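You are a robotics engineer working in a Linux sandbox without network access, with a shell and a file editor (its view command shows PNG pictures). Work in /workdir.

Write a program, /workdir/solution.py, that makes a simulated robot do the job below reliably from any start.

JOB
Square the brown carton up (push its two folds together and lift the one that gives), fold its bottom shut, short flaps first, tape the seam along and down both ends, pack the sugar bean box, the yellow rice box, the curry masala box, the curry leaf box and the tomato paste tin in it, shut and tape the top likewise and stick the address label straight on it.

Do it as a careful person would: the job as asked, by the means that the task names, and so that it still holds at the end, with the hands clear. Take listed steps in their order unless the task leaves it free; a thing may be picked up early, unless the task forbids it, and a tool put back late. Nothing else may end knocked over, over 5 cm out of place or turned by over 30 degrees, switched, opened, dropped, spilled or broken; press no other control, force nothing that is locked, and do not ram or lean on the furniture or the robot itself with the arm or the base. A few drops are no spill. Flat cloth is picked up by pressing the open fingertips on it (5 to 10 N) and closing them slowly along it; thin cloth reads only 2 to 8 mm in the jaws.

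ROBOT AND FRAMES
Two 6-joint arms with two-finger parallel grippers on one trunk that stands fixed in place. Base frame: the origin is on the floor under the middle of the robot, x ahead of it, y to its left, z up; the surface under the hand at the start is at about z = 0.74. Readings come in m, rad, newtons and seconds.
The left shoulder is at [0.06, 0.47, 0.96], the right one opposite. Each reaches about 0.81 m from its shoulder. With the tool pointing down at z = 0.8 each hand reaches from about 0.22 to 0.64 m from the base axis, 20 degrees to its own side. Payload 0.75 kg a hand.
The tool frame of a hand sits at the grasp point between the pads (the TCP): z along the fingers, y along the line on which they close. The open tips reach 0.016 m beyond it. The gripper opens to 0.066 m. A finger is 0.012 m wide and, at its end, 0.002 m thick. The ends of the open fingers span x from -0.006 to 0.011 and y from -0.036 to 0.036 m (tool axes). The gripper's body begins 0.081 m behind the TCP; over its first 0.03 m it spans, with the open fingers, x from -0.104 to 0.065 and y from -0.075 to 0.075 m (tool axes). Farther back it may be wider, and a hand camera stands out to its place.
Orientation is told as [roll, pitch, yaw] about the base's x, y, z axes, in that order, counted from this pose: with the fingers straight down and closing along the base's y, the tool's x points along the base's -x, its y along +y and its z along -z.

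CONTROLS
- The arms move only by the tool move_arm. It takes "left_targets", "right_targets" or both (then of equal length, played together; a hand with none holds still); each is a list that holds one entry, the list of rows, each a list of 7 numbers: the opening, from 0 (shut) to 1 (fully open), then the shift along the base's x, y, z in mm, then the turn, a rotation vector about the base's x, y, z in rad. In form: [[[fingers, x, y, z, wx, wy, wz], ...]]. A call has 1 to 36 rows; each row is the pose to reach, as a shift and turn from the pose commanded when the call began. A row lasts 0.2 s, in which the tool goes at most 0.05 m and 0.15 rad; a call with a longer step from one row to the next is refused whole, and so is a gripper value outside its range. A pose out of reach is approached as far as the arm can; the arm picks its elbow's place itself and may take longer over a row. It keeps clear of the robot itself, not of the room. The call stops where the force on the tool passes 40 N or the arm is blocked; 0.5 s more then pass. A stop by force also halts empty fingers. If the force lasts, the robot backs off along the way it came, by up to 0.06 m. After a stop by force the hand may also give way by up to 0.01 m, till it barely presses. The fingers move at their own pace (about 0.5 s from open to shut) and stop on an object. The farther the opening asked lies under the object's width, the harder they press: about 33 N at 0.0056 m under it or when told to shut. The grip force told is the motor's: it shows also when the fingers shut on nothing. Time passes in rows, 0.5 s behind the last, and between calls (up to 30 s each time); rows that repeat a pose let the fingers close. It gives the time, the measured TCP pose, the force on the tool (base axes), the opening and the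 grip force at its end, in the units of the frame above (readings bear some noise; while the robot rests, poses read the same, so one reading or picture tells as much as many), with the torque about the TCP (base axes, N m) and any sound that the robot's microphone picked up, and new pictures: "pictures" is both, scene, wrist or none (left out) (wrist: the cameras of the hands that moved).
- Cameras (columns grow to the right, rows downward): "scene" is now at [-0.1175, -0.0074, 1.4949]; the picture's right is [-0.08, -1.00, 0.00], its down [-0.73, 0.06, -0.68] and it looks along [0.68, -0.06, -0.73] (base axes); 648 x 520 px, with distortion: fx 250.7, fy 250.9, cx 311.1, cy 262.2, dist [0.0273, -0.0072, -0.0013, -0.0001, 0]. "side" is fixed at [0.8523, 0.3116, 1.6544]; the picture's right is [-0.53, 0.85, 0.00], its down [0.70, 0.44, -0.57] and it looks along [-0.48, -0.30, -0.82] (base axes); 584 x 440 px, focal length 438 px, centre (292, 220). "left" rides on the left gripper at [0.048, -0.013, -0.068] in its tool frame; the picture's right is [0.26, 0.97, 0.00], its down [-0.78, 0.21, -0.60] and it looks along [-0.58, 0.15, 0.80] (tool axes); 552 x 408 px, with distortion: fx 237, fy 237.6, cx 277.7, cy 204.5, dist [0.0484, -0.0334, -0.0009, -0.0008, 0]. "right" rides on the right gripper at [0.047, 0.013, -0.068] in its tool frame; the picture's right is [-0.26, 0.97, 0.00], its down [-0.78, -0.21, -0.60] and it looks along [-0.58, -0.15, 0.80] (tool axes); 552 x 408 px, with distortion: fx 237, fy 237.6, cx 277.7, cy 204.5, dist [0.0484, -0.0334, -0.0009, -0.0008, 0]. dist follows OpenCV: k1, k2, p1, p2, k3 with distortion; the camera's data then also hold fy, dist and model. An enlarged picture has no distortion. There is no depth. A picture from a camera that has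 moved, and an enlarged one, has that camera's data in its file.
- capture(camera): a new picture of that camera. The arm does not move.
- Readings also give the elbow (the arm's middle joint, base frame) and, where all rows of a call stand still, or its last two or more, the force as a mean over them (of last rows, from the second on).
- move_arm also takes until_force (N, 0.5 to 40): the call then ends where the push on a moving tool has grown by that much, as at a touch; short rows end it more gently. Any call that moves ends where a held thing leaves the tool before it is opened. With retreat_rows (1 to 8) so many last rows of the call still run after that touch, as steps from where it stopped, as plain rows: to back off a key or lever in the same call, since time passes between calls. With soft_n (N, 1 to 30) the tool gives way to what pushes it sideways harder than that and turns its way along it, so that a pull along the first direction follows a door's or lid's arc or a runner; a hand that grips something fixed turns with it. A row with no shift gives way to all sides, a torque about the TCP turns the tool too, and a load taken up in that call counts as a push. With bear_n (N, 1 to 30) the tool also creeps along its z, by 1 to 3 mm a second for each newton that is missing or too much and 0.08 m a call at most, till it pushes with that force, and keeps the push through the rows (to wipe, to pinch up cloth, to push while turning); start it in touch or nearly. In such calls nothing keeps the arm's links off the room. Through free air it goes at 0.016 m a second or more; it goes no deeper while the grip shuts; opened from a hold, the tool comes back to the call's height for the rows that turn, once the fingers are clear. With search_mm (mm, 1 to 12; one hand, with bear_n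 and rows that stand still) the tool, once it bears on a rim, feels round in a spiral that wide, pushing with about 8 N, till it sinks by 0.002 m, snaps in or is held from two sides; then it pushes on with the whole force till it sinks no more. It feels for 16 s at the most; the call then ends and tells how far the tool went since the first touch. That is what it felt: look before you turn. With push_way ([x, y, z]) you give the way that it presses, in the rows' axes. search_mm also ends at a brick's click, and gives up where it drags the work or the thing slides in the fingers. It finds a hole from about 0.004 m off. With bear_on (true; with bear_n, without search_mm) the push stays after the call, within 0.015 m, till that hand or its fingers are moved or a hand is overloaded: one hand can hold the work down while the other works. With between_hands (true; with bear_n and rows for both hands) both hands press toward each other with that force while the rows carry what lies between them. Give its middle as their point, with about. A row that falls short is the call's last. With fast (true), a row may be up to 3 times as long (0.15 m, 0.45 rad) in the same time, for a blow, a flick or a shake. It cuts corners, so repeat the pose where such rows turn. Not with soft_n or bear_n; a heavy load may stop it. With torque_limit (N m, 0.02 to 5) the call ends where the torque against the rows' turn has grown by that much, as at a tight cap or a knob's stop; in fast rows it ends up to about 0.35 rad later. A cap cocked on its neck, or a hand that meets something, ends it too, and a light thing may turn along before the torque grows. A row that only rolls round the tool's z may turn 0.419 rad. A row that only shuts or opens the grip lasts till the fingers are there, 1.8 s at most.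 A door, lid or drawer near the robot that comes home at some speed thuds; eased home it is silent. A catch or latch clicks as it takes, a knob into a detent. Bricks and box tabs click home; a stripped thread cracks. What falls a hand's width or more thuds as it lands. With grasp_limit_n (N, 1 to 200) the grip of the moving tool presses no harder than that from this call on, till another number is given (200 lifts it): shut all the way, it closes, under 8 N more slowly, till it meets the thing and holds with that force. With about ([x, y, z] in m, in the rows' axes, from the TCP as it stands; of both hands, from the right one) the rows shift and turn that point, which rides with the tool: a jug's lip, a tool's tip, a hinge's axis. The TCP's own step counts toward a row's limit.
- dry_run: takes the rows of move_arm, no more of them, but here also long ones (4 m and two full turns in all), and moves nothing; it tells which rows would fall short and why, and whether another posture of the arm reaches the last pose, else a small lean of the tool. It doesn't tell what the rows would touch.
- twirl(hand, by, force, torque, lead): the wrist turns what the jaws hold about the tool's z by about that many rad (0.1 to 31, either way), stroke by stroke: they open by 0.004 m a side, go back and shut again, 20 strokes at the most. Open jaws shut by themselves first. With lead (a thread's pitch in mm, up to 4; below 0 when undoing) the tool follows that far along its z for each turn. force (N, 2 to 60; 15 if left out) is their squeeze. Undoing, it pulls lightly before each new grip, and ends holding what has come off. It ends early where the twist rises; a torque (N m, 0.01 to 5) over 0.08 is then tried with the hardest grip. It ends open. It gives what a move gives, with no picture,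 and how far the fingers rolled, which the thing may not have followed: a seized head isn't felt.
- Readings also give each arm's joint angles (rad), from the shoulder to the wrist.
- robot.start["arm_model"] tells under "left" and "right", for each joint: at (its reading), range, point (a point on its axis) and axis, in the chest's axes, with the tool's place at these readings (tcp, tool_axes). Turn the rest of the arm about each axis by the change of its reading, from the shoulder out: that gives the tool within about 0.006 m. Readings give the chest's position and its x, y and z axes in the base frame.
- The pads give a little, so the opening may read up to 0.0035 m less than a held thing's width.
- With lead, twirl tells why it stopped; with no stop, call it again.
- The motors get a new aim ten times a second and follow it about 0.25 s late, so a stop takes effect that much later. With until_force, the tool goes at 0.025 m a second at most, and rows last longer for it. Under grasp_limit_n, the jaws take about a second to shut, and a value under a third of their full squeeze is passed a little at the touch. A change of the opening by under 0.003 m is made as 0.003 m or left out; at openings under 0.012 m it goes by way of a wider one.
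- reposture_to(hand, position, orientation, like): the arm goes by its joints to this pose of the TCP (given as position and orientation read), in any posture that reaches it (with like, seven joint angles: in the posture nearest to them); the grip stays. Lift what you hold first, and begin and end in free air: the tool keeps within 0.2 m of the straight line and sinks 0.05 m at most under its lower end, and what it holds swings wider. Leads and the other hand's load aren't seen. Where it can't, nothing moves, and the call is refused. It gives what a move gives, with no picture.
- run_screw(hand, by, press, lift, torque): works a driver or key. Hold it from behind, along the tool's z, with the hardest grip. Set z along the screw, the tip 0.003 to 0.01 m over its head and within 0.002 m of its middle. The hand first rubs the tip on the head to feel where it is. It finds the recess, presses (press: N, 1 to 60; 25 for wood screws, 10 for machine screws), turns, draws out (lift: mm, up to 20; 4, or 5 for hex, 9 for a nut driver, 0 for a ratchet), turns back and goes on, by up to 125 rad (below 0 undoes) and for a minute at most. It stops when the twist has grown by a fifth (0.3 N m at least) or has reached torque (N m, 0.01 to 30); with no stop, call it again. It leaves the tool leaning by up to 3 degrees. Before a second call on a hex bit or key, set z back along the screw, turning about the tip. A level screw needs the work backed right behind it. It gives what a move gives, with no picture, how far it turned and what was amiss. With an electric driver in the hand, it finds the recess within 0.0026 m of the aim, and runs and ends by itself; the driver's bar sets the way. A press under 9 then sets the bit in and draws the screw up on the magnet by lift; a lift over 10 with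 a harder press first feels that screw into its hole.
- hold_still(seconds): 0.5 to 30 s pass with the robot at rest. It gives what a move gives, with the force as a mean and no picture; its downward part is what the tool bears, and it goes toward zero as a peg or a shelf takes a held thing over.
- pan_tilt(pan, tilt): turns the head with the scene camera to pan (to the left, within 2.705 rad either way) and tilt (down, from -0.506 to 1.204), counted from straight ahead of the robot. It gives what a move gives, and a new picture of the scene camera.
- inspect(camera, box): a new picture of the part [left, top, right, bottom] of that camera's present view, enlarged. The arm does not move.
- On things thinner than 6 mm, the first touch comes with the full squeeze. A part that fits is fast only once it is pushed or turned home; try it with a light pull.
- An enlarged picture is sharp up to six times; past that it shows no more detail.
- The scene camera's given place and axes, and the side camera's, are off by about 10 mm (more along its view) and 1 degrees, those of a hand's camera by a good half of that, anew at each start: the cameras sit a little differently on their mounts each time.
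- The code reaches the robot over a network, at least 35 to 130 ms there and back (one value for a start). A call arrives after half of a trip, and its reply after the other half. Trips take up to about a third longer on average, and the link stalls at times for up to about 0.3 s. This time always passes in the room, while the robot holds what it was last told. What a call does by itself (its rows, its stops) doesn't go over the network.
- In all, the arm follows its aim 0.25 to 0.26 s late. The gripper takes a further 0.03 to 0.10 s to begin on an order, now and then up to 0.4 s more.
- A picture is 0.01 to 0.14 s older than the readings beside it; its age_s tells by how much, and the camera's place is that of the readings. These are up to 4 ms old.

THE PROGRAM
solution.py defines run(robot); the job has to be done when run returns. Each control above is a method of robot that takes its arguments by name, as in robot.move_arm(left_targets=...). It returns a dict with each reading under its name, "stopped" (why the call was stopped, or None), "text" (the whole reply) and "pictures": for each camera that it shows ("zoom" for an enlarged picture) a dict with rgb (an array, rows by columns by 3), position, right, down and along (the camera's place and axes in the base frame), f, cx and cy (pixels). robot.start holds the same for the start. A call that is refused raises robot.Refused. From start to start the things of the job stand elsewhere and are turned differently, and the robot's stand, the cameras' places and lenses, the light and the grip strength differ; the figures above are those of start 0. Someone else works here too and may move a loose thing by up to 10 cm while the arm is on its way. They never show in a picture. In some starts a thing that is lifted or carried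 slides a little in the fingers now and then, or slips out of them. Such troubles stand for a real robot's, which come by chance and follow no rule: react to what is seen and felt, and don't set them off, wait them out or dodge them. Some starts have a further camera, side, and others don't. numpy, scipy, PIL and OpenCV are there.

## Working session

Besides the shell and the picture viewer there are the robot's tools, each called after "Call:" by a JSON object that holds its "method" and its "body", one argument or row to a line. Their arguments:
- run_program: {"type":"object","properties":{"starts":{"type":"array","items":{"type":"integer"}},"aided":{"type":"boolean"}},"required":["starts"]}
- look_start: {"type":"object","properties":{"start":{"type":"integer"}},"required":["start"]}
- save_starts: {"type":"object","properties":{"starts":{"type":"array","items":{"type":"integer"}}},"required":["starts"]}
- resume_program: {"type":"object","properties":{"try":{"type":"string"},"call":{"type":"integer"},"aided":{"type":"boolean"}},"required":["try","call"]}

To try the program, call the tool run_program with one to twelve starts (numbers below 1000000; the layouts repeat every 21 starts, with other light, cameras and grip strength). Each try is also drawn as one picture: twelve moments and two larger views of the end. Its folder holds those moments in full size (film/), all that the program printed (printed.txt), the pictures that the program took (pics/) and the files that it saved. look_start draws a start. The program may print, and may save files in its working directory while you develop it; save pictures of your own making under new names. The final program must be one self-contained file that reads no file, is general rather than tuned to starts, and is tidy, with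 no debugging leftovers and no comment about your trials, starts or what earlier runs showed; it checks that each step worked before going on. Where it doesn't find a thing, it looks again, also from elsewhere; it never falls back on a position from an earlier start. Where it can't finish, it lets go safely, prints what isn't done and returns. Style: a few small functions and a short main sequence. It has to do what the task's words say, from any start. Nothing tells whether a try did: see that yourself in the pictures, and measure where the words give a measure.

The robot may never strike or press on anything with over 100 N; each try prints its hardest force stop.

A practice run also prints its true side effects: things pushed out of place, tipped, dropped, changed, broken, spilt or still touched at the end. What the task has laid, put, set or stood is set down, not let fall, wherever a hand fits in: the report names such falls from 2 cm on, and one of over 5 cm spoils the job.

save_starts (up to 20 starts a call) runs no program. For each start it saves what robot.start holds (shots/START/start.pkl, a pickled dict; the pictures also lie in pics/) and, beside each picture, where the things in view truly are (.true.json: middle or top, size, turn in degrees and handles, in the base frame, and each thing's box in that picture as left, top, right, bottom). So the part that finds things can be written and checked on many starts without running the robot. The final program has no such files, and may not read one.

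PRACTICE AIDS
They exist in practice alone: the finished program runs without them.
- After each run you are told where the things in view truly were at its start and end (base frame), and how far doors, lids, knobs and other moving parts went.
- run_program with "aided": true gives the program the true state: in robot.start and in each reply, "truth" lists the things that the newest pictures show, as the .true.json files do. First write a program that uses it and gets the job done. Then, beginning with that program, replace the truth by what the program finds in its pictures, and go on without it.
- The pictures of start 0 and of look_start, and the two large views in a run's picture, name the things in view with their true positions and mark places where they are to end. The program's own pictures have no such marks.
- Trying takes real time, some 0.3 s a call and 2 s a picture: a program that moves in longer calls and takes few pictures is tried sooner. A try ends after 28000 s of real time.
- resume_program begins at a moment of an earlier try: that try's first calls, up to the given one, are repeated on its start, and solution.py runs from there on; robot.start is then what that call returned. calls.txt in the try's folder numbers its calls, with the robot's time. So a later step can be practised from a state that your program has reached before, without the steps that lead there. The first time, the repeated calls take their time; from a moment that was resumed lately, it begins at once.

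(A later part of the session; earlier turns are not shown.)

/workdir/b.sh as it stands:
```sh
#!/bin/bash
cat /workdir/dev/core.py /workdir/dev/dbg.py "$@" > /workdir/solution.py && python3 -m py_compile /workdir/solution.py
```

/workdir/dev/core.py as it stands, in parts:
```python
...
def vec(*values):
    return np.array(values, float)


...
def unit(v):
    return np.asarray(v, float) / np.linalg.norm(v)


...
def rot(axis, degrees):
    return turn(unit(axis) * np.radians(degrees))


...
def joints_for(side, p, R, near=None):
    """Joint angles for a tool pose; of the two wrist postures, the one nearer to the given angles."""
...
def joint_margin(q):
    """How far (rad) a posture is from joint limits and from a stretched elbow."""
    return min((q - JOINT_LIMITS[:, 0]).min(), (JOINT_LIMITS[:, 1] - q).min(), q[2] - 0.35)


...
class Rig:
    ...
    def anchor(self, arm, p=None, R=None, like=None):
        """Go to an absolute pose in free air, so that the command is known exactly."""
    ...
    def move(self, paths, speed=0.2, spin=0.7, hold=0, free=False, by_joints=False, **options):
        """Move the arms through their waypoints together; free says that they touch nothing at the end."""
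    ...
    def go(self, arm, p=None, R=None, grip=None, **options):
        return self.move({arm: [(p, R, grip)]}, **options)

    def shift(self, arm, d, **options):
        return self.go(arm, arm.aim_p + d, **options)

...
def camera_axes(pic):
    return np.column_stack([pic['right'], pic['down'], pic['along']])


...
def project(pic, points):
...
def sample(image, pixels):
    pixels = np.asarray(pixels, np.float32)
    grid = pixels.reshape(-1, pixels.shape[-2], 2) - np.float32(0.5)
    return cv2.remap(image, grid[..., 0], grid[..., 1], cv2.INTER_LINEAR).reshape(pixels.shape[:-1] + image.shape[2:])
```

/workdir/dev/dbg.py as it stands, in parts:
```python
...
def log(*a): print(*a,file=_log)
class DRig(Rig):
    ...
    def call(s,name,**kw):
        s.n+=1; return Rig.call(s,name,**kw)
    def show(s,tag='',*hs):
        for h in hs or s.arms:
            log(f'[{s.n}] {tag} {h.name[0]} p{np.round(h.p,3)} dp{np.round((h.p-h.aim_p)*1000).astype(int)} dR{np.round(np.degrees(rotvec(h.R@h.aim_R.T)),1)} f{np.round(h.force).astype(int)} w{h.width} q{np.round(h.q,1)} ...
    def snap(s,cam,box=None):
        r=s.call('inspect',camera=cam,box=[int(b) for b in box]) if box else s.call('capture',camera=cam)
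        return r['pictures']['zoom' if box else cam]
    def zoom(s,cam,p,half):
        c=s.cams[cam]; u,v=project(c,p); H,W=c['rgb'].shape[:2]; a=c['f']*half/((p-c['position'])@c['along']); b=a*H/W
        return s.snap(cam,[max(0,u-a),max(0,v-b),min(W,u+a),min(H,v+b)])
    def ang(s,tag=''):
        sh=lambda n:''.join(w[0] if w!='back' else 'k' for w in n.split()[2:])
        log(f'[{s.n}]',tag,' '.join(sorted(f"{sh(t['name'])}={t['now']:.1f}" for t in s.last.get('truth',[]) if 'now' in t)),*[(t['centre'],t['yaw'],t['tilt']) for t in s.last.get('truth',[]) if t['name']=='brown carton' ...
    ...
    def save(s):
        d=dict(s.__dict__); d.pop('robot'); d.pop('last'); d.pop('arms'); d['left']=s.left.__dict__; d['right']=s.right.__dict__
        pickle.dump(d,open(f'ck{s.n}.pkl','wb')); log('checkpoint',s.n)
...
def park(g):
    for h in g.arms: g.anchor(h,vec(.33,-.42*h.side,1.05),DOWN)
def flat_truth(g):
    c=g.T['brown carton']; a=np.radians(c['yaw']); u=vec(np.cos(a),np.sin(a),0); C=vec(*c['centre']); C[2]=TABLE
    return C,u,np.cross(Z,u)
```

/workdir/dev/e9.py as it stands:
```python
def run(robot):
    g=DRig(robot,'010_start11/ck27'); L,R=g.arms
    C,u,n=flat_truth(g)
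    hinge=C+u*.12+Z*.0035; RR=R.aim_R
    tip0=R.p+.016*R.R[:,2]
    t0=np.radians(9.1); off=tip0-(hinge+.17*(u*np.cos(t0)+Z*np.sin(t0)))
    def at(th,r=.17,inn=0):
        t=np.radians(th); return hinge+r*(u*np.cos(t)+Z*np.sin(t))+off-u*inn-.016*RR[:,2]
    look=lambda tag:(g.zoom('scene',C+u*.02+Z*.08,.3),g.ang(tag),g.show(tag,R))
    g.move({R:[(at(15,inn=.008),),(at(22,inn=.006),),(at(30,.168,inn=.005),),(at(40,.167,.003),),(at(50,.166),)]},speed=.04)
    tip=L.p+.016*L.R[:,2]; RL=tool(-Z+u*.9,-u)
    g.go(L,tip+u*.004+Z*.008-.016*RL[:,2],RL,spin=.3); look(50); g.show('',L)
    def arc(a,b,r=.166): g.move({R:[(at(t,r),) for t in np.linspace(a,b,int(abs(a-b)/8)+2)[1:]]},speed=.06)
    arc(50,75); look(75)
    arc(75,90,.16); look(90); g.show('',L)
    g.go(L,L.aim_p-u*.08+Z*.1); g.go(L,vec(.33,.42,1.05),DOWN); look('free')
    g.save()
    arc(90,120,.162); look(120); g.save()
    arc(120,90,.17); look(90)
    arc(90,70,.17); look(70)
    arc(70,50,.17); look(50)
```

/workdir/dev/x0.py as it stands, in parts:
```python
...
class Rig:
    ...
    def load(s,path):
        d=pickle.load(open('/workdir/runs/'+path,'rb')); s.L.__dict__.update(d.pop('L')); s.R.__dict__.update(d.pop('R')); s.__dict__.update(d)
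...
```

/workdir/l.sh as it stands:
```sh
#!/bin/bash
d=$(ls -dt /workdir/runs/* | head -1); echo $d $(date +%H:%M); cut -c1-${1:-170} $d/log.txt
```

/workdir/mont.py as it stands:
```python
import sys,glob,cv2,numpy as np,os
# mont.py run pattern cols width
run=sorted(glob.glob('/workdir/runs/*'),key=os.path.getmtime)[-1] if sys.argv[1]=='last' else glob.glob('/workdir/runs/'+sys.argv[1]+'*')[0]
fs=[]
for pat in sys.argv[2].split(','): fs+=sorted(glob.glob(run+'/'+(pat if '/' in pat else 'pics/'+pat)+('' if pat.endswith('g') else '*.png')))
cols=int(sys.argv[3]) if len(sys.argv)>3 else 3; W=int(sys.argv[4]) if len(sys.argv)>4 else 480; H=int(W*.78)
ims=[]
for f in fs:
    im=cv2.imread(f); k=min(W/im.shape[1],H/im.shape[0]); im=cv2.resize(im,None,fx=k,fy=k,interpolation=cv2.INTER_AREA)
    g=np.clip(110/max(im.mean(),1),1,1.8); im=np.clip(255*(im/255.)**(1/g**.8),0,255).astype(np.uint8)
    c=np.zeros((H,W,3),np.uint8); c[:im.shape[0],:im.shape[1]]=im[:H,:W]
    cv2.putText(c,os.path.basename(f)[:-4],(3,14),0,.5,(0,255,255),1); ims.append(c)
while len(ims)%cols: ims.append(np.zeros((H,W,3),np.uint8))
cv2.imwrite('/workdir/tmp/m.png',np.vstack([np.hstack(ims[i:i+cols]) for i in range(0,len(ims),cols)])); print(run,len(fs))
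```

```bash
cd /workdir && ./l.sh; python3 mont.py last '*zoom' 4 360
```

```text
/workdir/runs/013_start11 23:20
[30] 50 kbf=0.0 kw=130.1 lbf=0.0 ltf=0.0 lw=49.9 rbf=-0.0 rtf=-0.0 rw=49.9 ([0.384, 0.08, 0.744], -90.0, 1)
[30] 50 r p[ 0.38  -0.159  0.892] dp[ 1 -2  6] dR[ 0.  -0.7  0. ] f[-1 -3 -2] w0.0 q[0.6 0.3 1.9 0.5 0.8 0.3]
[30]  l p[0.378 0.203 0.753] dp[-1  3 -3] dR[ 0.7  0.2 -0. ] f[1 1 0] w0.0 q[ 0.4  0.6  2.1  1.4  0.7 -0.9]
[32] 75 kbf=0.0 kw=105.3 lbf=0.0 ltf=0.0 lw=74.7 rbf=-0.0 rtf=-0.0 rw=74.7 ([0.385, 0.082, 0.744], -90.0, 1)
[32] 75 r p[ 0.381 -0.094  0.926] dp[ 2 -1  7] dR[ 0.8 -0.8 -0.6] f[-4 -9  9] w0.0 q[0.7 0.3 1.7 0.5 0.9 0.5]
[34] 90 kbf=0.0 kw=89.2 lbf=0.0 ltf=0.0 lw=90.8 rbf=-0.0 rtf=-0.0 rw=90.8 ([0.385, 0.082, 0.744], -90.0, 1)
[34] 90 r p[ 0.381 -0.048  0.934] dp[ 2  2 15] dR[ 1.6 -0.9 -0.7] f[-2 -6 10] w0.0 q[0.8 0.4 1.5 0.4 0.9 0.6]
[34]  l p[0.378 0.206 0.751] dp[ 0  5 -4] dR[0.5 0.3 0.3] f[0 6 1] w0.0 q[ 0.4  0.6  2.1  1.4  0.7 -0.9]
[37] free fbf=0.2 ftf=-0.0 kbf=0.0 ktf=0.0 kw=90.3 rbf=-0.0 rtf=-0.0 rw=89.7 ([0.384, 0.083, 0.742], -89.0, 0)
[37] free r p[ 0.381 -0.047  0.934] dp[ 2  3 15] dR[ 1.6 -1.  -0.6] f[-3 -4 12] w0.0 q[0.8 0.4 1.5 0.4 0.9 0.6]
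checkpoint 37
[39] 120 fbf=0.2 ftf=0.0 kbf=0.0 ktf=0.0 kw=60.7 rbf=-0.0 rtf=-0.0 rw=119.3 ([0.384, 0.083, 0.742], -89.0, 0)
[39] 120 r p[0.376 0.037 0.914] dp[-3  6 15] dR[ 1.9 -0.4 -0.3] f[-3 -4  7] w0.0 q[0.9 0.6 1.2 0.4 0.9 0.8]
checkpoint 39
[41] 90 fbf=0.2 ftf=0.0 kbf=0.0 ktf=0.0 kw=91.1 rbf=-0.0 rtf=-0.0 rw=88.9 ([0.384, 0.083, 0.742], -89.0, 0)
[41] 90 r p[ 0.379 -0.049  0.935] dp[1 1 6] dR[ 0.8 -0.5 -0.2] f[5 6 3] w0.0 q[0.8 0.4 1.5 0.4 0.9 0.6]
[43] 70 fbf=0.2 kbf=0.0 ktf=0.0 kw=111.5 rbf=-0.0 rtf=-0.0 rw=68.5 ([0.384, 0.083, 0.742], -89.0, 0)
[43] 70 r p[ 0.38  -0.108  0.922] dp[1 0 3] dR[ 0.2 -0.3 -0.1] f[6 4 0] w0.0 q[0.7 0.3 1.7 0.5 0.9 0.5]
[45] 50 fbf=0.2 kbf=0.0 ktf=0.0 kw=131.7 rbf=-0.0 rtf=-0.0 rw=48.3 ([0.384, 0.083, 0.742], -90.0, 0)
[45] 50 r p[ 0.379 -0.159  0.891] dp[0 1 2] dR[ 0.  -0.3 -0.1] f[ 5  4 -2] w0.0 q[0.6 0.3 1.9 0.5 0.8 0.3]
/workdir/runs/013_start11 8
```

View /workdir/tmp/m.png

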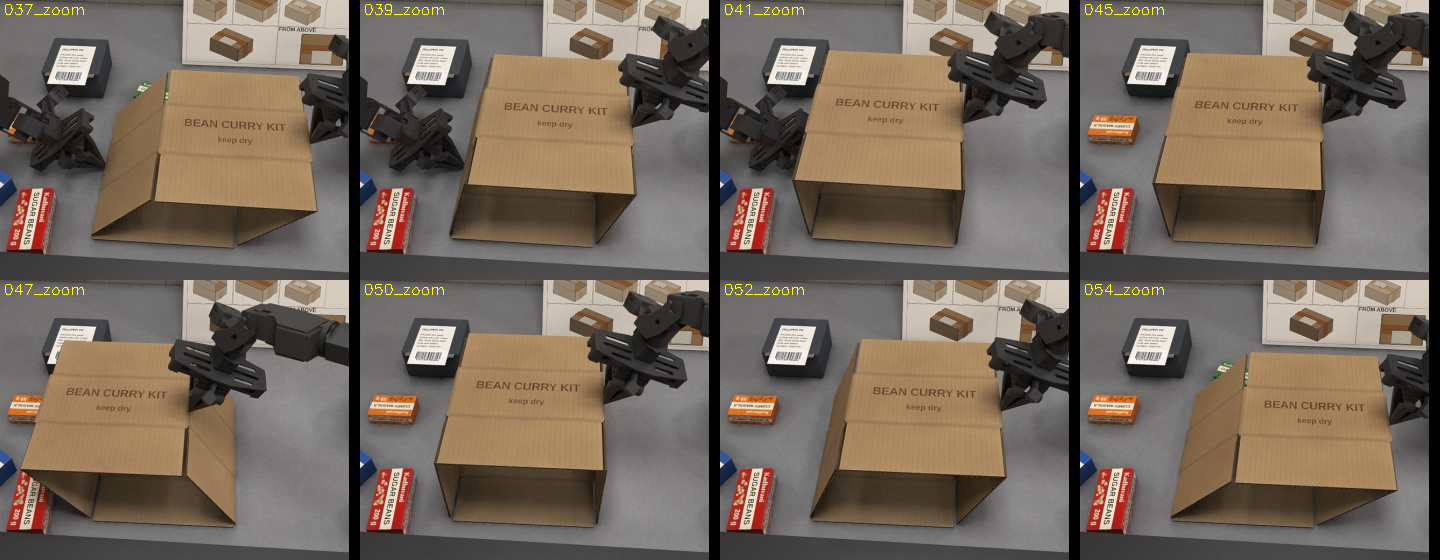

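```bash
cd /workdir && cat > dev/e10.py <<'EOF'
def run(robot):
    g=DRig(robot,'013_start11/ck39'); L,R=g.arms
    C,u,n=flat_truth(g); RR=R.aim_R
    hinge=C+u*.12+Z*.0035
    t=np.radians(119.3); off=R.p-(hinge+.17*(u*np.cos(t)+Z*np.sin(t)))
    log(off)
    def at(th,r=.17):
        t=np.radians(th); return hinge+r*(u*np.cos(t)+Z*np.sin(t))+off
    look=lambda tag:(g.zoom('scene',C+u*.02+Z*.08,.3),g.ang(tag),g.show(tag,R))
    def arc(a,b,r=.166): g.move({R:[(at(t,r),) for t in np.linspace(a,b,int(abs(a-b)/8)+2)[1:]]},speed=.06)
    arc(119,100,.168); look(100)
    g.shift(R,Z*.03); look('rel')
    g.call('hold_still',seconds=10); look('later'); g.save()
EOF
./b.sh dev/e10.py
```

```text
(no output)
```

Call:
{"method": "resume_program", "body": {
  "try": "013_start11",
  "call": 39,
  "aided": true
}}

```text
start 11: the program ran to its end; ended at 52 s after 6 calls; force stops 0; side effects: none; picture: runs/014_start11/film.png
truly, at the start (base frame, m): brown carton middle [0.376, 0.075, 0.742], turned -90.0 degrees; sugar bean box middle [0.261, 0.299, 0.761], turned -174.0 degrees; brown carton inside top [0.331, 0.075, 0.828], turned -90.0 degrees; yellow rice box middle [0.339, 0.416, 0.761], turned -121.0 degrees; curry masala box middle [0.463, 0.358, 0.755], turned 91.0 degrees; curry leaf box middle [0.564, 0.127, 0.754], turned -107.0 degrees; tomato paste tin middle [0.271, -0.285, 0.759], turned -90.0 degrees; address label middle [0.591, 0.3, 0.815], turned -90.0 degrees; brown carton back wall middle [0.376, -0.095, 0.752], turned to 178.0 degrees (shut 90.0, open 0.0); brown carton back bottom flap middle [0.282, -0.095, 0.752], turned to 0.0 degrees (shut 90.0, open 0.0); brown carton right bottom flap middle [0.286, -0.13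, 0.745], turned to -0.0 degrees (shut 90.0, open 0.0); brown carton back top flap middle [0.47, -0.095, 0.752], turned to 0.0 degrees (shut 90.0, open 0.0); brown carton right top flap middle [0.466, -0.13, 0.745], turned to -0.0 degrees (shut 90.0, open 0.0); brown carton front bottom flap middle [0.282, 0.075, 0.742], turned to 0.0 degrees (shut 90.0, open 0.0); brown carton left wall middle [0.376, 0.11, 0.749], turned to 2.0 degrees (shut 90.0, open 0.0); brown carton left bottom flap middle [0.286, 0.11, 0.749], turned to 0.0 degrees (shut 90.0, open 0.0)
truly, at the end (base frame, m): brown carton middle [0.383, 0.085, 0.742], turned -90.0 degrees; sugar bean box middle [0.261, 0.299, 0.761], turned -174.0 degrees; brown carton inside top [0.339, 0.085, 0.828], turned -90.0 degrees; yellow rice box middle [0.339, 0.416, 0.761], turned -121.0 degrees; curry masala box middle [0.463, 0.358, 0.755], turned 91.0 degrees; curry leaf box middle [0.564, 0.127, 0.754], turned -107.0 degrees; tomato paste tin middle [0.271, -0.285, 0.759], turned -90.0 degrees; address label middle [0.591, 0.3, 0.815], turned -90.0 degrees; brown carton back wall middle [0.384, -0.028, 0.872], turned to 132.0 degrees (shut 90.0, open 0.0); brown carton back bottom flap middle [0.291, -0.029, 0.872], turned to 0.0 degrees (shut 90.0, open 0.0); brown carton back top flap middle [0.478, -0.028, 0.872], turned to 0.0 degrees (shut 90.0, open 0.0); brown carton right wall middle [0.385, -0.093, 0.806], turned to 48.0 degrees (shut 90.0, open 0.0); brown carton right bottom flap middle [0.295, -0.094, 0.805], turned to -0.0 degrees (shut 90.0, open 0.0); brown carton right top flap middle [0.475, -0.092, 0.805], turned to -0.0 degrees (shut 90.0, open 0.0); brown carton left wall middle [0.383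, 0.15, 0.808], turned to 48.0 degrees (shut 90.0, open 0.0); brown carton left bottom flap middle [0.293, 0.149, 0.808], turned to 0.0 degrees (shut 90.0, open 0.0)
truly, parts that move: brown carton back wall turns from 90 (shut) to 0 (open) degrees: 178 at the start, 60.7 to 178 on the way, 132 at the end; brown carton back bottom flap turns from 90 (shut) to 0 (open) degrees: 0 at the start, 0 to 0 on the way, 0 at the end; brown carton right bottom flap turns from 90 (shut) to 0 (open) degrees: -0 at the start, -0 to -0 on the way, -0 at the end; brown carton back top flap turns from 90 (shut) to 0 (open) degrees: 0 at the start, 0 to 0 on the way, 0 at the end; brown carton right top flap turns from 90 (shut) to 0 (open) degrees: -0 at the start, -0 to -0 on the way, -0 at the end; brown carton front bottom flap turns from 90 (shut) to 0 (open) degrees: 0 at the start, 0 to 0.2 on the way, 0.2 at the end; brown carton left wall turns from 90 (shut) to 0 (open) degrees: 2 at the start, 2 to 119.3 on the way, 48 at the end; brown carton left bottom flap turns from 90 (shut) to 0 (open) degrees: 0 at the start, 0 to 0 on the way, 0 at the end
```

```bash
cd /workdir && ./l.sh; cat runs/013_start11/calls.txt | tail -22 | cut -c1-100
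```

```text
/workdir/runs/014_start11 23:22
[-0.0084 -0.0095  0.0224]
[41] 100 fbf=0.2 ftf=0.0 kbf=0.0 ktf=0.0 kw=80.2 rbf=-0.0 rtf=-0.0 rw=99.8 ([0.384, 0.083, 0.742], -89.0, 0)
[41] 100 r p[ 0.377 -0.017  0.933] dp[0 1 1] dR[ 0.2 -0.2 -0.2] f[5 6 0] w0.0 q[0.9 0.5 1.4 0.4 0.9 0.7]
[43] rel kbf=0.0 ktf=0.0 kw=120.4 lbf=0.0 lw=59.6 rbf=-0.0 rtf=-0.0 rw=59.6 ([0.383, 0.085, 0.742], -90.0, 0)
[43] rel r p[ 0.376 -0.018  0.961] dp[-1 -1  0] dR[ 0.1  0.1 -0.1] f[ 0  0 -3] w0.0 q[0.9 0.5 1.3 0.4 1.  0.7]
[45] later kbf=0.0 ktf=0.0 kw=132.0 lbf=0.0 lw=48.0 rbf=-0.0 rtf=-0.0 rw=48.0 ([0.383, 0.085, 0.742], -90.0, 0)
[45] later r p[ 0.378 -0.018  0.966] dp[ 1 -1  5] dR[ 0.4 -0.2 -0.1] f[ 2  2 -2] w0.0 q[0.9 0.5 1.3 0.4 1.  0.7]
checkpoint 45
24 22.3 s move_arm
25 22.3 s capture
26 23.3 s move_arm
27 23.3 s capture
28 27.1 s move_arm
29 28.7 s move_arm
30 28.7 s inspect
31 30.9 s move_arm
32 30.9 s inspect
33 32.3 s move_arm
34 32.4 s inspect
35 33.8 s move_arm
36 35.8 s move_arm
37 35.8 s inspect
38 38.0 s move_arm
39 38.0 s inspect
40 40.2 s move_arm
41 40.3 s inspect
42 42.0 s move_arm
43 42.1 s inspect
44 43.8 s move_arm
45 43.9 s inspect
```

```bash
cd /workdir && cat > dev/e10.py <<'EOF'
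def run(robot):
    g=DRig(robot,'013_start11/ck39'); L,R=g.arms
    C,u,n=flat_truth(g); RR=R.aim_R
    look=lambda tag:(g.zoom('scene',C+u*.02+Z*.08,.3),g.ang(tag),g.show(tag,R))
    p0=R.aim_p.copy()
    g.go(R,p0-Z*.05+u*.03,speed=.05); look('a')
    g.go(R,p0-Z*.09+u*.05,speed=.05); look('b')
    g.go(R,p0-Z*.125+u*.05,speed=.05); look('c'); g.save()
    g.call('hold_still',seconds=3)
    g.go(R,p0-Z*.05+u*.03,speed=.05); look('up')
    g.go(R,p0+Z*.08+u*.03,speed=.05); look('rel')
    for k in range(3): g.call('hold_still',seconds=5*(k+1)**1.5); look('later')
    g.save()
EOF
./b.sh dev/e10.py
```

```text
(no output)
```

Call:
{"method": "resume_program", "body": {
  "try": "013_start11",
  "call": 39,
  "aided": true
}}

```text
start 11: the program ran to its end; ended at 99 s after 17 calls; force stops 2, the hardest at 53 N; side effects: none; picture: runs/015_start11/film.png
truly, at the start (base frame, m): brown carton middle [0.376, 0.075, 0.742], turned -90.0 degrees; sugar bean box middle [0.261, 0.299, 0.761], turned -174.0 degrees; brown carton inside top [0.331, 0.075, 0.828], turned -90.0 degrees; yellow rice box middle [0.339, 0.416, 0.761], turned -121.0 degrees; curry masala box middle [0.463, 0.358, 0.755], turned 91.0 degrees; curry leaf box middle [0.564, 0.127, 0.754], turned -107.0 degrees; tomato paste tin middle [0.271, -0.285, 0.759], turned -90.0 degrees; address label middle [0.591, 0.3, 0.815], turned -90.0 degrees; brown carton back wall middle [0.376, -0.095, 0.752], turned to 178.0 degrees (shut 90.0, open 0.0); brown carton back bottom flap middle [0.282, -0.095, 0.752], turned to 0.0 degrees (shut 90.0, open 0.0); brown carton right bottom flap middle [0.286, -0.13, 0.745], turned to -0.0 degrees (shut 90.0, open 0.0); brown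 carton back top flap middle [0.47, -0.095, 0.752], turned to 0.0 degrees (shut 90.0, open 0.0); brown carton right top flap middle [0.466, -0.13, 0.745], turned to -0.0 degrees (shut 90.0, open 0.0); brown carton front bottom flap middle [0.282, 0.075, 0.742], turned to 0.0 degrees (shut 90.0, open 0.0); brown carton left wall middle [0.376, 0.11, 0.749], turned to 2.0 degrees (shut 90.0, open 0.0); brown carton left bottom flap middle [0.286, 0.11, 0.749], turned to 0.0 degrees (shut 90.0, open 0.0)
truly, at the end (base frame, m): brown carton middle [0.386, 0.017, 0.742], turned -87.0 degrees; sugar bean box middle [0.261, 0.299, 0.761], turned -174.0 degrees; brown carton inside top [0.342, 0.014, 0.828], turned -87.0 degrees; yellow rice box middle [0.339, 0.416, 0.761], turned -121.0 degrees; curry masala box middle [0.463, 0.358, 0.755], turned 91.0 degrees; tomato paste tin middle [0.271, -0.285, 0.759], turned -90.0 degrees; address label middle [0.591, 0.3, 0.815], turned -90.0 degrees; brown carton back wall middle [0.386, 0.024, 0.915], turned to 87.6 degrees (shut 90.0, open 0.0); brown carton back bottom flap middle [0.292, 0.019, 0.915], turned to 0.0 degrees (shut 90.0, open 0.0); brown carton back top flap middle [0.48, 0.029, 0.915], turned to 0.0 degrees (shut 90.0, open 0.0); brown carton right wall middle [0.392, -0.101, 0.829], turned to 92.5 degrees (shut 90.0, open 0.0); brown carton right bottom flap middle [0.302, -0.106, 0.828], turned to -0.0 degrees (shut 90.0, open 0.0); brown carton left wall middle [0.38, 0.142, 0.829], turned to 92.5 degrees (shut 90.0, open 0.0); brown carton right top flap middle [0.482, -0.097, 0.828], turned to -0.0 degrees (shut 90.0, open 0.0); brown carton left bottom flap middle [0.291, 0.138, 0.829], turned to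 0.0 degrees (shut 90.0, open 0.0); brown carton left top flap middle [0.47, 0.146, 0.829], turned to 0.0 degrees (shut 90.0, open 0.0)
truly, parts that move: brown carton back wall turns from 90 (shut) to 0 (open) degrees: 178 at the start, 45 to 178 on the way, 87.6 at the end; brown carton back bottom flap turns from 90 (shut) to 0 (open) degrees: 0 at the start, 0 to 0 on the way, 0 at the end; brown carton right bottom flap turns from 90 (shut) to 0 (open) degrees: -0 at the start, -0 to -0 on the way, -0 at the end; brown carton back top flap turns from 90 (shut) to 0 (open) degrees: 0 at the start, 0 to 0 on the way, 0 at the end; brown carton right top flap turns from 90 (shut) to 0 (open) degrees: -0 at the start, -0 to -0 on the way, -0 at the end; brown carton front bottom flap turns from 90 (shut) to 0 (open) degrees: 0 at the start, 0 to 0.2 on the way, 0.2 at the end; brown carton left wall turns from 90 (shut) to 0 (open) degrees: 2 at the start, 2 to 135 on the way, 92.5 at the end; brown carton left bottom flap turns from 90 (shut) to 0 (open) degrees: 0 at the start, 0 to 0 on the way, 0 at the end
```

```bash
cd /workdir && ./l.sh; python3 mont.py last '*zoom' 4 360
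```

```text
/workdir/runs/015_start11 23:27
[41] a fbf=0.2 kbf=0.0 ktf=0.0 kw=45.0 lbf=0.0 lw=135.0 rbf=-0.0 rtf=-0.0 rw=135.0 ([0.384, 0.027, 0.742], -87.0, 0)
[41] a r p[0.379 0.017 0.886] dp[ 0 16 37] dR[ 4.3 -1.9 -0.3] f[ 3 10 15] w0.0 q[0.9 0.6 1.4 0.4 0.8 0.6]
[42]  STOP stopped in row 5 (right hand): the force on the tool passed its limit at 47 N (the readings are from after the stop); the commande
[43] b fbf=0.2 kbf=0.0 ktf=0.0 kw=45.3 lbf=0.0 lw=134.7 rbf=-0.0 rtf=-0.0 rw=134.7 ([0.384, 0.027, 0.742], -87.0, 0)
[43] b r p[0.379 0.015 0.886] dp[0 0 0] dR[0. 0. 0.] f[-4 -4  0] w0.0 q[0.9 0.6 1.4 0.5 0.7 0.6]
[44]  STOP stopped in row 7 (right hand): the force on the tool passed its limit at 53 N (the readings are from after the stop); the commande
[45] c fbf=0.2 kbf=0.0 ktf=0.0 kw=45.2 lbf=0.0 lw=134.8 rbf=-0.0 rtf=-0.0 rw=134.8 ([0.388, 0.031, 0.742], -88.0, 0)
[45] c r p[0.385 0.018 0.886] dp[0 0 0] dR[0. 0. 0.] f[-3 -2  1] w0.0 q[0.9 0.6 1.5 0.6 0.6 0.4]
checkpoint 45
[48] up fbf=0.2 kbf=0.0 ktf=0.0 kw=45.0 lbf=0.0 lw=135.0 rbf=-0.0 rtf=-0.0 rw=135.0 ([0.388, 0.032, 0.742], -88.0, 0)
[48] up r p[0.385 0.017 0.885] dp[ 6 16 35] dR[ 3.8 -1.5 -0.9] f[ 5  8 26] w0.0 q[0.9 0.6 1.5 0.8 0.5 0.3]
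[50] rel kbf=0.0 ktf=0.0 kw=86.9 lbf=0.0 ltf=0.0 lw=93.1 rbf=-0.0 rtf=-0.0 rw=93.1 ([0.386, 0.017, 0.742], -87.0, 0)
[50] rel r p[ 0.379 -0.     0.974] dp[-1 -1 -5] dR[-0.5  0.4  0.2] f[ 0  0 -3] w0.0 q[0.9 0.4 1.4 0.5 0.8 0.6]
[52] later kbf=0.0 ktf=0.0 kw=87.6 lbf=0.0 ltf=0.0 lw=92.5 rbf=-0.0 rtf=-0.0 rw=92.5 ([0.386, 0.017, 0.742], -87.0, 0)
[52] later r p[0.379 0.    0.977] dp[ 0 -1 -2] dR[-0.3  0.1  0.2] f[ 1  2 -2] w0.0 q[0.9 0.4 1.4 0.5 0.8 0.6]
[54] later kbf=0.0 ktf=0.0 kw=87.6 lbf=0.0 ltf=0.0 lw=92.5 rbf=-0.0 rtf=-0.0 rw=92.5 ([0.386, 0.017, 0.742], -87.0, 0)
[54] later r p[0.38  0.    0.981] dp[ 0 -1  2] dR[ 0.1 -0.2  0.1] f[ 1  1 -2] w0.0 q[0.9 0.4 1.4 0.5 0.8 0.6]
[56] later kbf=0.0 ktf=0.0 kw=87.6 lbf=0.0 ltf=0.0 lw=92.5 rbf=-0.0 rtf=-0.0 rw=92.5 ([0.386, 0.017, 0.742], -87.0, 0)
[56] later r p[0.38  0.    0.986] dp[ 0 -1  6] dR[ 0.3 -0.5  0.1] f[1 1 0] w0.0 q[0.9 0.4 1.4 0.5 0.8 0.6]
checkpoint 56
/workdir/runs/015_start11 9
```

View /workdir/tmp/m.png

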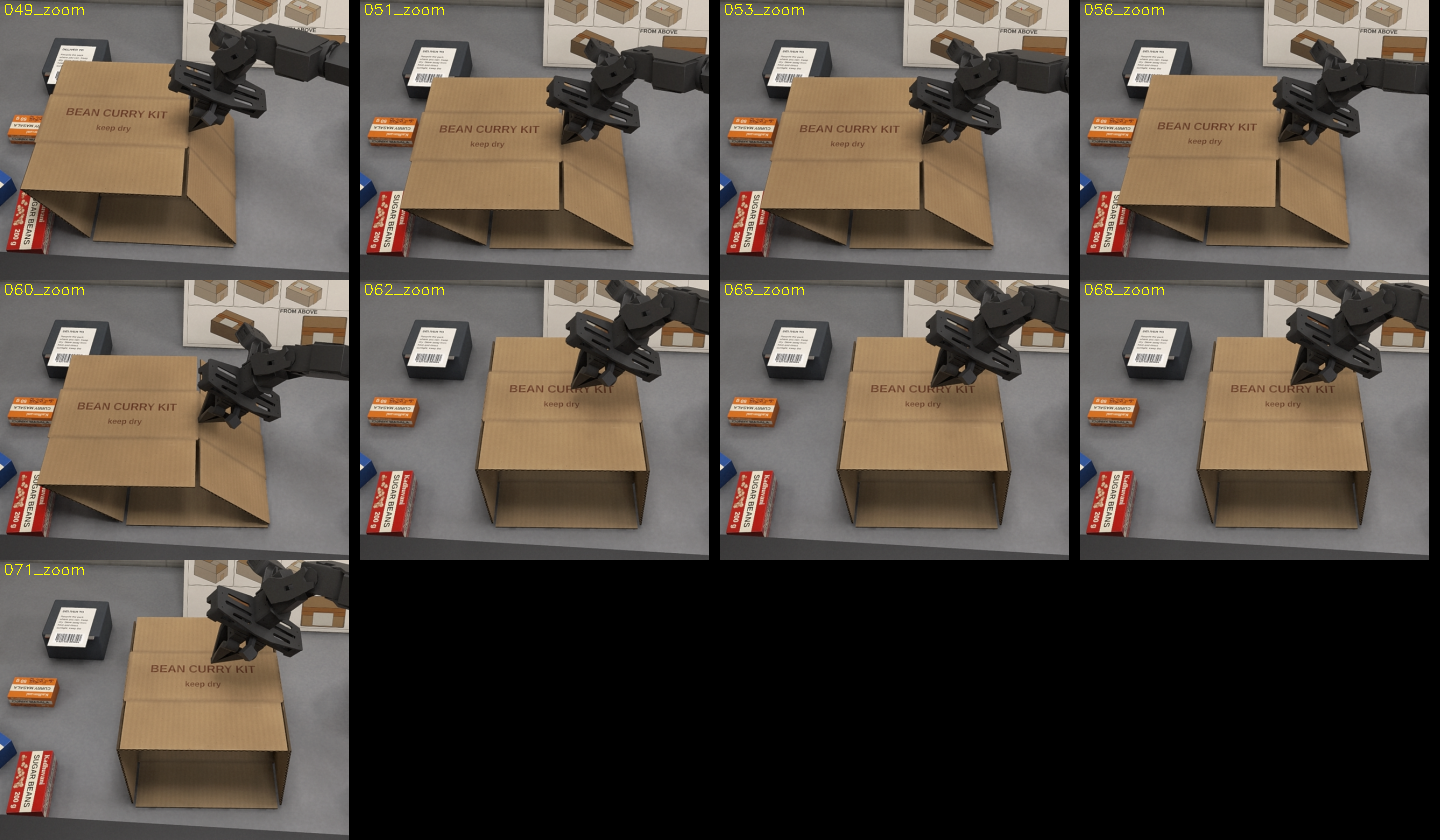

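```bash
cd /workdir
cat > dev/e11.py <<'EOF'
def cam_pose(arm,g,target,direction,dist,up):
    c=g.cams[arm.name]; R0=g.R0[arm.name]; p0=g.p0[arm.name]
    A=R0.T@camera_axes(c); t=R0.T@(c['position']-p0)
    z=unit(direction); y=unit(-up+np.dot(up,z)*z); Rc=np.column_stack([np.cross(y,z),y,z])
    R=Rc@A.T; return target-dist*z-R@t,R
def run(robot):
    g=DRig(robot); L,R=g.arms
    g.R0={a.name:a.R.copy() for a in g.arms}; g.p0={a.name:a.p.copy() for a in g.arms}
    park(g); g.snap('scene'); t=g.T['red tape gun']; log(t)
    c=vec(*t['centre']); a=np.radians(t['yaw']); d=vec(np.cos(a),np.sin(a),0); e=np.cross(Z,d)
    D=[]
    for tgt,dr,dist in ((c,-Z,.30),(c+d*.12,-Z,.17),(c+d*.02,-Z,.19),(c-d*.1,-Z,.19),(c+d*.12,-Z+e*.7,.18),(c+d*.12,-Z-e*.6,.2),(c-d*.03,-Z+e*.9,.24)):
        best=None
        for y in range(0,360,15):
            p,Rr=cam_pose(R,g,tgt,dr,dist,rot(Z,y)@d); q=joints_for(1,p,Rr); m=min(joint_margin(q),.5)-.05*np.abs(q[3:]).sum()
            if best is None or m>best[0]: best=(m,p,Rr)
        g.anchor(R,best[1]+Z*.03,best[2]); g.go(R,best[1],free=True); g.show(f'{best[0]:.2f}',R)
        D.append(g.snap('right')); D.append(g.snap('right',[126,93,426,315]))
    pickle.dump((t,D),open('D.pkl','wb'))
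EOF
./b.sh dev/e11.py
```

```text
(no output)
```

Call:
{"method": "run_program", "body": {
  "starts": [11],
  "aided": true
}}

```text
start 11: the program ran to its end; ended at 24 s after 31 calls; force stops 0; side effects: none; picture: runs/016_start11/film.png
truly, at the start (base frame, m): brown carton middle [0.376, 0.075, 0.742], turned -90.0 degrees; sugar bean box middle [0.261, 0.299, 0.761], turned -174.0 degrees; brown carton inside top [0.331, 0.075, 0.828], turned -90.0 degrees; yellow rice box middle [0.339, 0.416, 0.761], turned -121.0 degrees; curry masala box middle [0.463, 0.358, 0.755], turned 91.0 degrees; curry leaf box middle [0.564, 0.127, 0.754], turned -107.0 degrees; tomato paste tin middle [0.271, -0.285, 0.759], turned -90.0 degrees; address label middle [0.591, 0.3, 0.815], turned -90.0 degrees; brown carton back wall middle [0.376, -0.095, 0.752], turned to 178.0 degrees (shut 90.0, open 0.0); brown carton back bottom flap middle [0.282, -0.095, 0.752], turned to 0.0 degrees (shut 90.0, open 0.0); brown carton right bottom flap middle [0.286, -0.13, 0.745], turned to -0.0 degrees (shut 90.0, open 0.0); brown carton back top flap middle [0.47, -0.095, 0.752], turned to 0.0 degrees (shut 90.0, open 0.0); brown carton right top flap middle [0.466, -0.13, 0.745], turned to -0.0 degrees (shut 90.0, open 0.0); brown carton front bottom flap middle [0.282, 0.075, 0.742], turned to 0.0 degrees (shut 90.0, open 0.0); brown carton left wall middle [0.376, 0.11, 0.749], turned to 2.0 degrees (shut 90.0, open 0.0); brown carton left bottom flap middle [0.286, 0.11, 0.749], turned to 0.0 degrees (shut 90.0, open 0.0)
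truly, at the end (base frame, m): brown carton middle [0.376, 0.075, 0.742], turned -90.0 degrees; sugar bean box middle [0.261, 0.299, 0.761], turned -174.0 degrees; brown carton inside top [0.331, 0.075, 0.828], turned -90.0 degrees; yellow rice box middle [0.339, 0.416, 0.761], turned -121.0 degrees; curry masala box middle [0.463, 0.358, 0.755], turned 91.0 degrees; curry leaf box middle [0.564, 0.127, 0.754], turned -107.0 degrees; tomato paste tin middle [0.271, -0.285, 0.759], turned -90.0 degrees; address label middle [0.591, 0.3, 0.815], turned -90.0 degrees; red tape gun middle [0.42, -0.331, 0.769], turned 10.0 degrees; brown carton right wall middle [0.376, -0.13, 0.745], turned to 2.0 degrees (shut 90.0, open 0.0); brown carton right top flap middle [0.466, -0.13, 0.745], turned to -0.0 degrees (shut 90.0, open 0.0); brown carton right bottom flap middle [0.286, -0.13, 0.745], turned to -0.0 degrees (shut 90.0, open 0.0); brown carton back wall middle [0.376, -0.095, 0.752], turned to 178.0 degrees (shut 90.0, open 0.0); brown carton back top flap middle [0.47, -0.095, 0.752], turned to 0.0 degrees (shut 90.0, open 0.0); brown carton back bottom flap middle [0.282, -0.095, 0.752], turned to 0.0 degrees (shut 90.0, open 0.0); label feeder middle [0.617, 0.3, 0.777], turned -90.0 degrees
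truly, parts that move: brown carton back wall turns from 90 (shut) to 0 (open) degrees: 178 at the start, 178 to 178 on the way, 178 at the end; brown carton back bottom flap turns from 90 (shut) to 0 (open) degrees: 0 at the start, 0 to 0 on the way, 0 at the end; brown carton right bottom flap turns from 90 (shut) to 0 (open) degrees: -0 at the start, -0 to -0 on the way, -0 at the end; brown carton back top flap turns from 90 (shut) to 0 (open) degrees: 0 at the start, 0 to 0 on the way, 0 at the end; brown carton right top flap turns from 90 (shut) to 0 (open) degrees: -0 at the start, -0 to -0 on the way, -0 at the end; brown carton front bottom flap turns from 90 (shut) to 0 (open) degrees: 0 at the start, 0 to 0 on the way, 0 at the end; brown carton left wall turns from 90 (shut) to 0 (open) degrees: 2 at the start, 2 to 2 on the way, 2 at the end; brown carton left bottom flap turns from 90 (shut) to 0 (open) degrees: 0 at the start, 0 to 0 on the way, 0 at the end
```

```bash
cd /workdir && ./l.sh 300; python3 mont.py last '*zoom' 4 480
```

```text
/workdir/runs/016_start11 23:29
{'name': 'red tape gun', 'centre': [0.42, -0.331, 0.769], 'size': [0.307, 0.125, 0.058], 'yaw': 10.0, 'tilt': 0, 'foot_top_z': [0.74, 0.798], 'handles': [[0.331, -0.364, 0.769]]}
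[5] 0.36 r p[ 0.419 -0.33   0.986] dp[-1  1  1] dR[-0.1 -0.   0.1] f[0 0 2] w0.0661 q[0.1 0.3 1.5 0.5 1.7 0.7]
[9] 0.36 r p[ 0.538 -0.308  0.857] dp[0 1 1] dR[0.1 0.2 0.2] f[0 0 2] w0.0661 q[0.1 0.6 1.5 0.8 1.  1.1]
[13] 0.38 r p[ 0.439 -0.328  0.876] dp[ 0 -1  1] dR[ 0.4 -0.2 -0. ] f[2 0 1] w0.0661 q[0.2 0.6 1.4 0.3 1.7 0.2]
[17] 0.41 r p[ 0.321 -0.349  0.876] dp[-1  0  1] dR[ 0.2 -0.1 -0.1] f[2 1 2] w0.0661 q[0.3 0.3 1.9 0.2 1.5 0. ]
[21] 0.35 r p[ 0.548 -0.364  0.848] dp[0 1 0] dR[-0.1  0.  -0.1] f[1 0 2] w0.0661 q[ 0.2  0.5  1.6 -0.   0.9 -2. ]
[25] 0.36 r p[ 0.527 -0.25   0.868] dp[ 0  1 -1] dR[2.7 1.  0.3] f[2 0 1] w0.0661 q[ 0.4  0.5  1.5 -3.  -1.  -1.4]
[29] 0.35 r p[ 0.41  -0.438  0.885] dp[1 1 0] dR[0.3 0.1 0.2] f[ 1 -1  3] w0.0661 q[ 0.   0.3  1.8 -3.  -1.3  1.4]
/workdir/runs/016_start11 7
```

View /workdir/tmp/m.png

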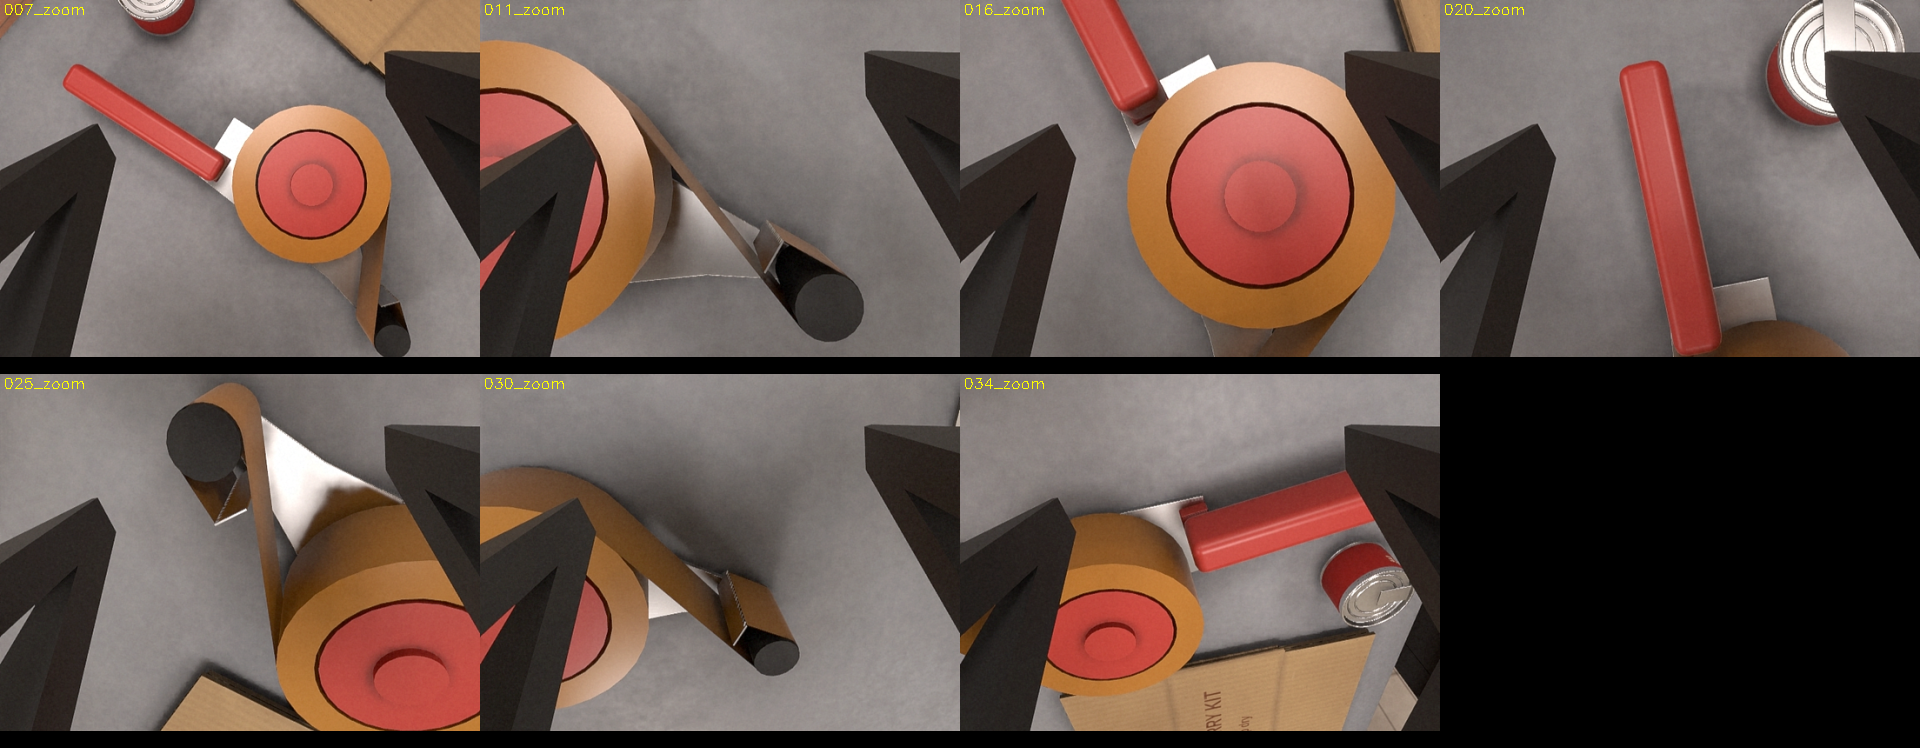

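```bash
cd /workdir && cat > tmp/g1.py <<'EOF'
import sys,pickle; sys.path.insert(0,'dev')
from core import *
t,D=pickle.load(open('runs/016_start11/D.pkl','rb'))
c=vec(*t['centre']); a=np.radians(t['yaw']); d=vec(np.cos(a),np.sin(a),0); e=np.cross(Z,d)
def rect(pic,z,x0,x1,y0,y1,k):
    A,B=np.meshgrid(np.arange(x0,x1,1/k),np.arange(y1,y0,-1/k))
    P=vec(c[0],c[1],z)+(A[...,None]*d+B[...,None]*e)/1000
    im=np.ascontiguousarray(sample(pic['rgb'],project(pic,P))[...,::-1]); im=np.clip(255*(im/255.)**.7,0,255).astype(np.uint8)
    st=20 if k<6 else 10
    for x in range(x0//st*st,x1,st):
        cv2.line(im,(int((x-x0)*k),0),(int((x-x0)*k),im.shape[0]),(255,255,0),1); cv2.putText(im,str(x),(int((x-x0)*k)+2,12),0,.4,(0,255,255))
    for y in range(y0//st*st,y1,st):
        cv2.line(im,(0,int((y1-y)*k)),(im.shape[1],int((y1-y)*k)),(255,255,0),1); cv2.putText(im,str(y),(2,int((y1-y)*k)-2),0,.4,(0,255,255))
    return im
im1=rect(D[1],.794,-180,180,-80,80,4)
im2=np.hstack([rect(D[3],.794,90,180,-50,30,8),rect(D[11],.794,90,180,-50,30,8)])
cv2.imwrite('tmp/m.png',np.vstack([im1,im2]))
EOF
python3 tmp/g1.py
```

```text
(no output)
```

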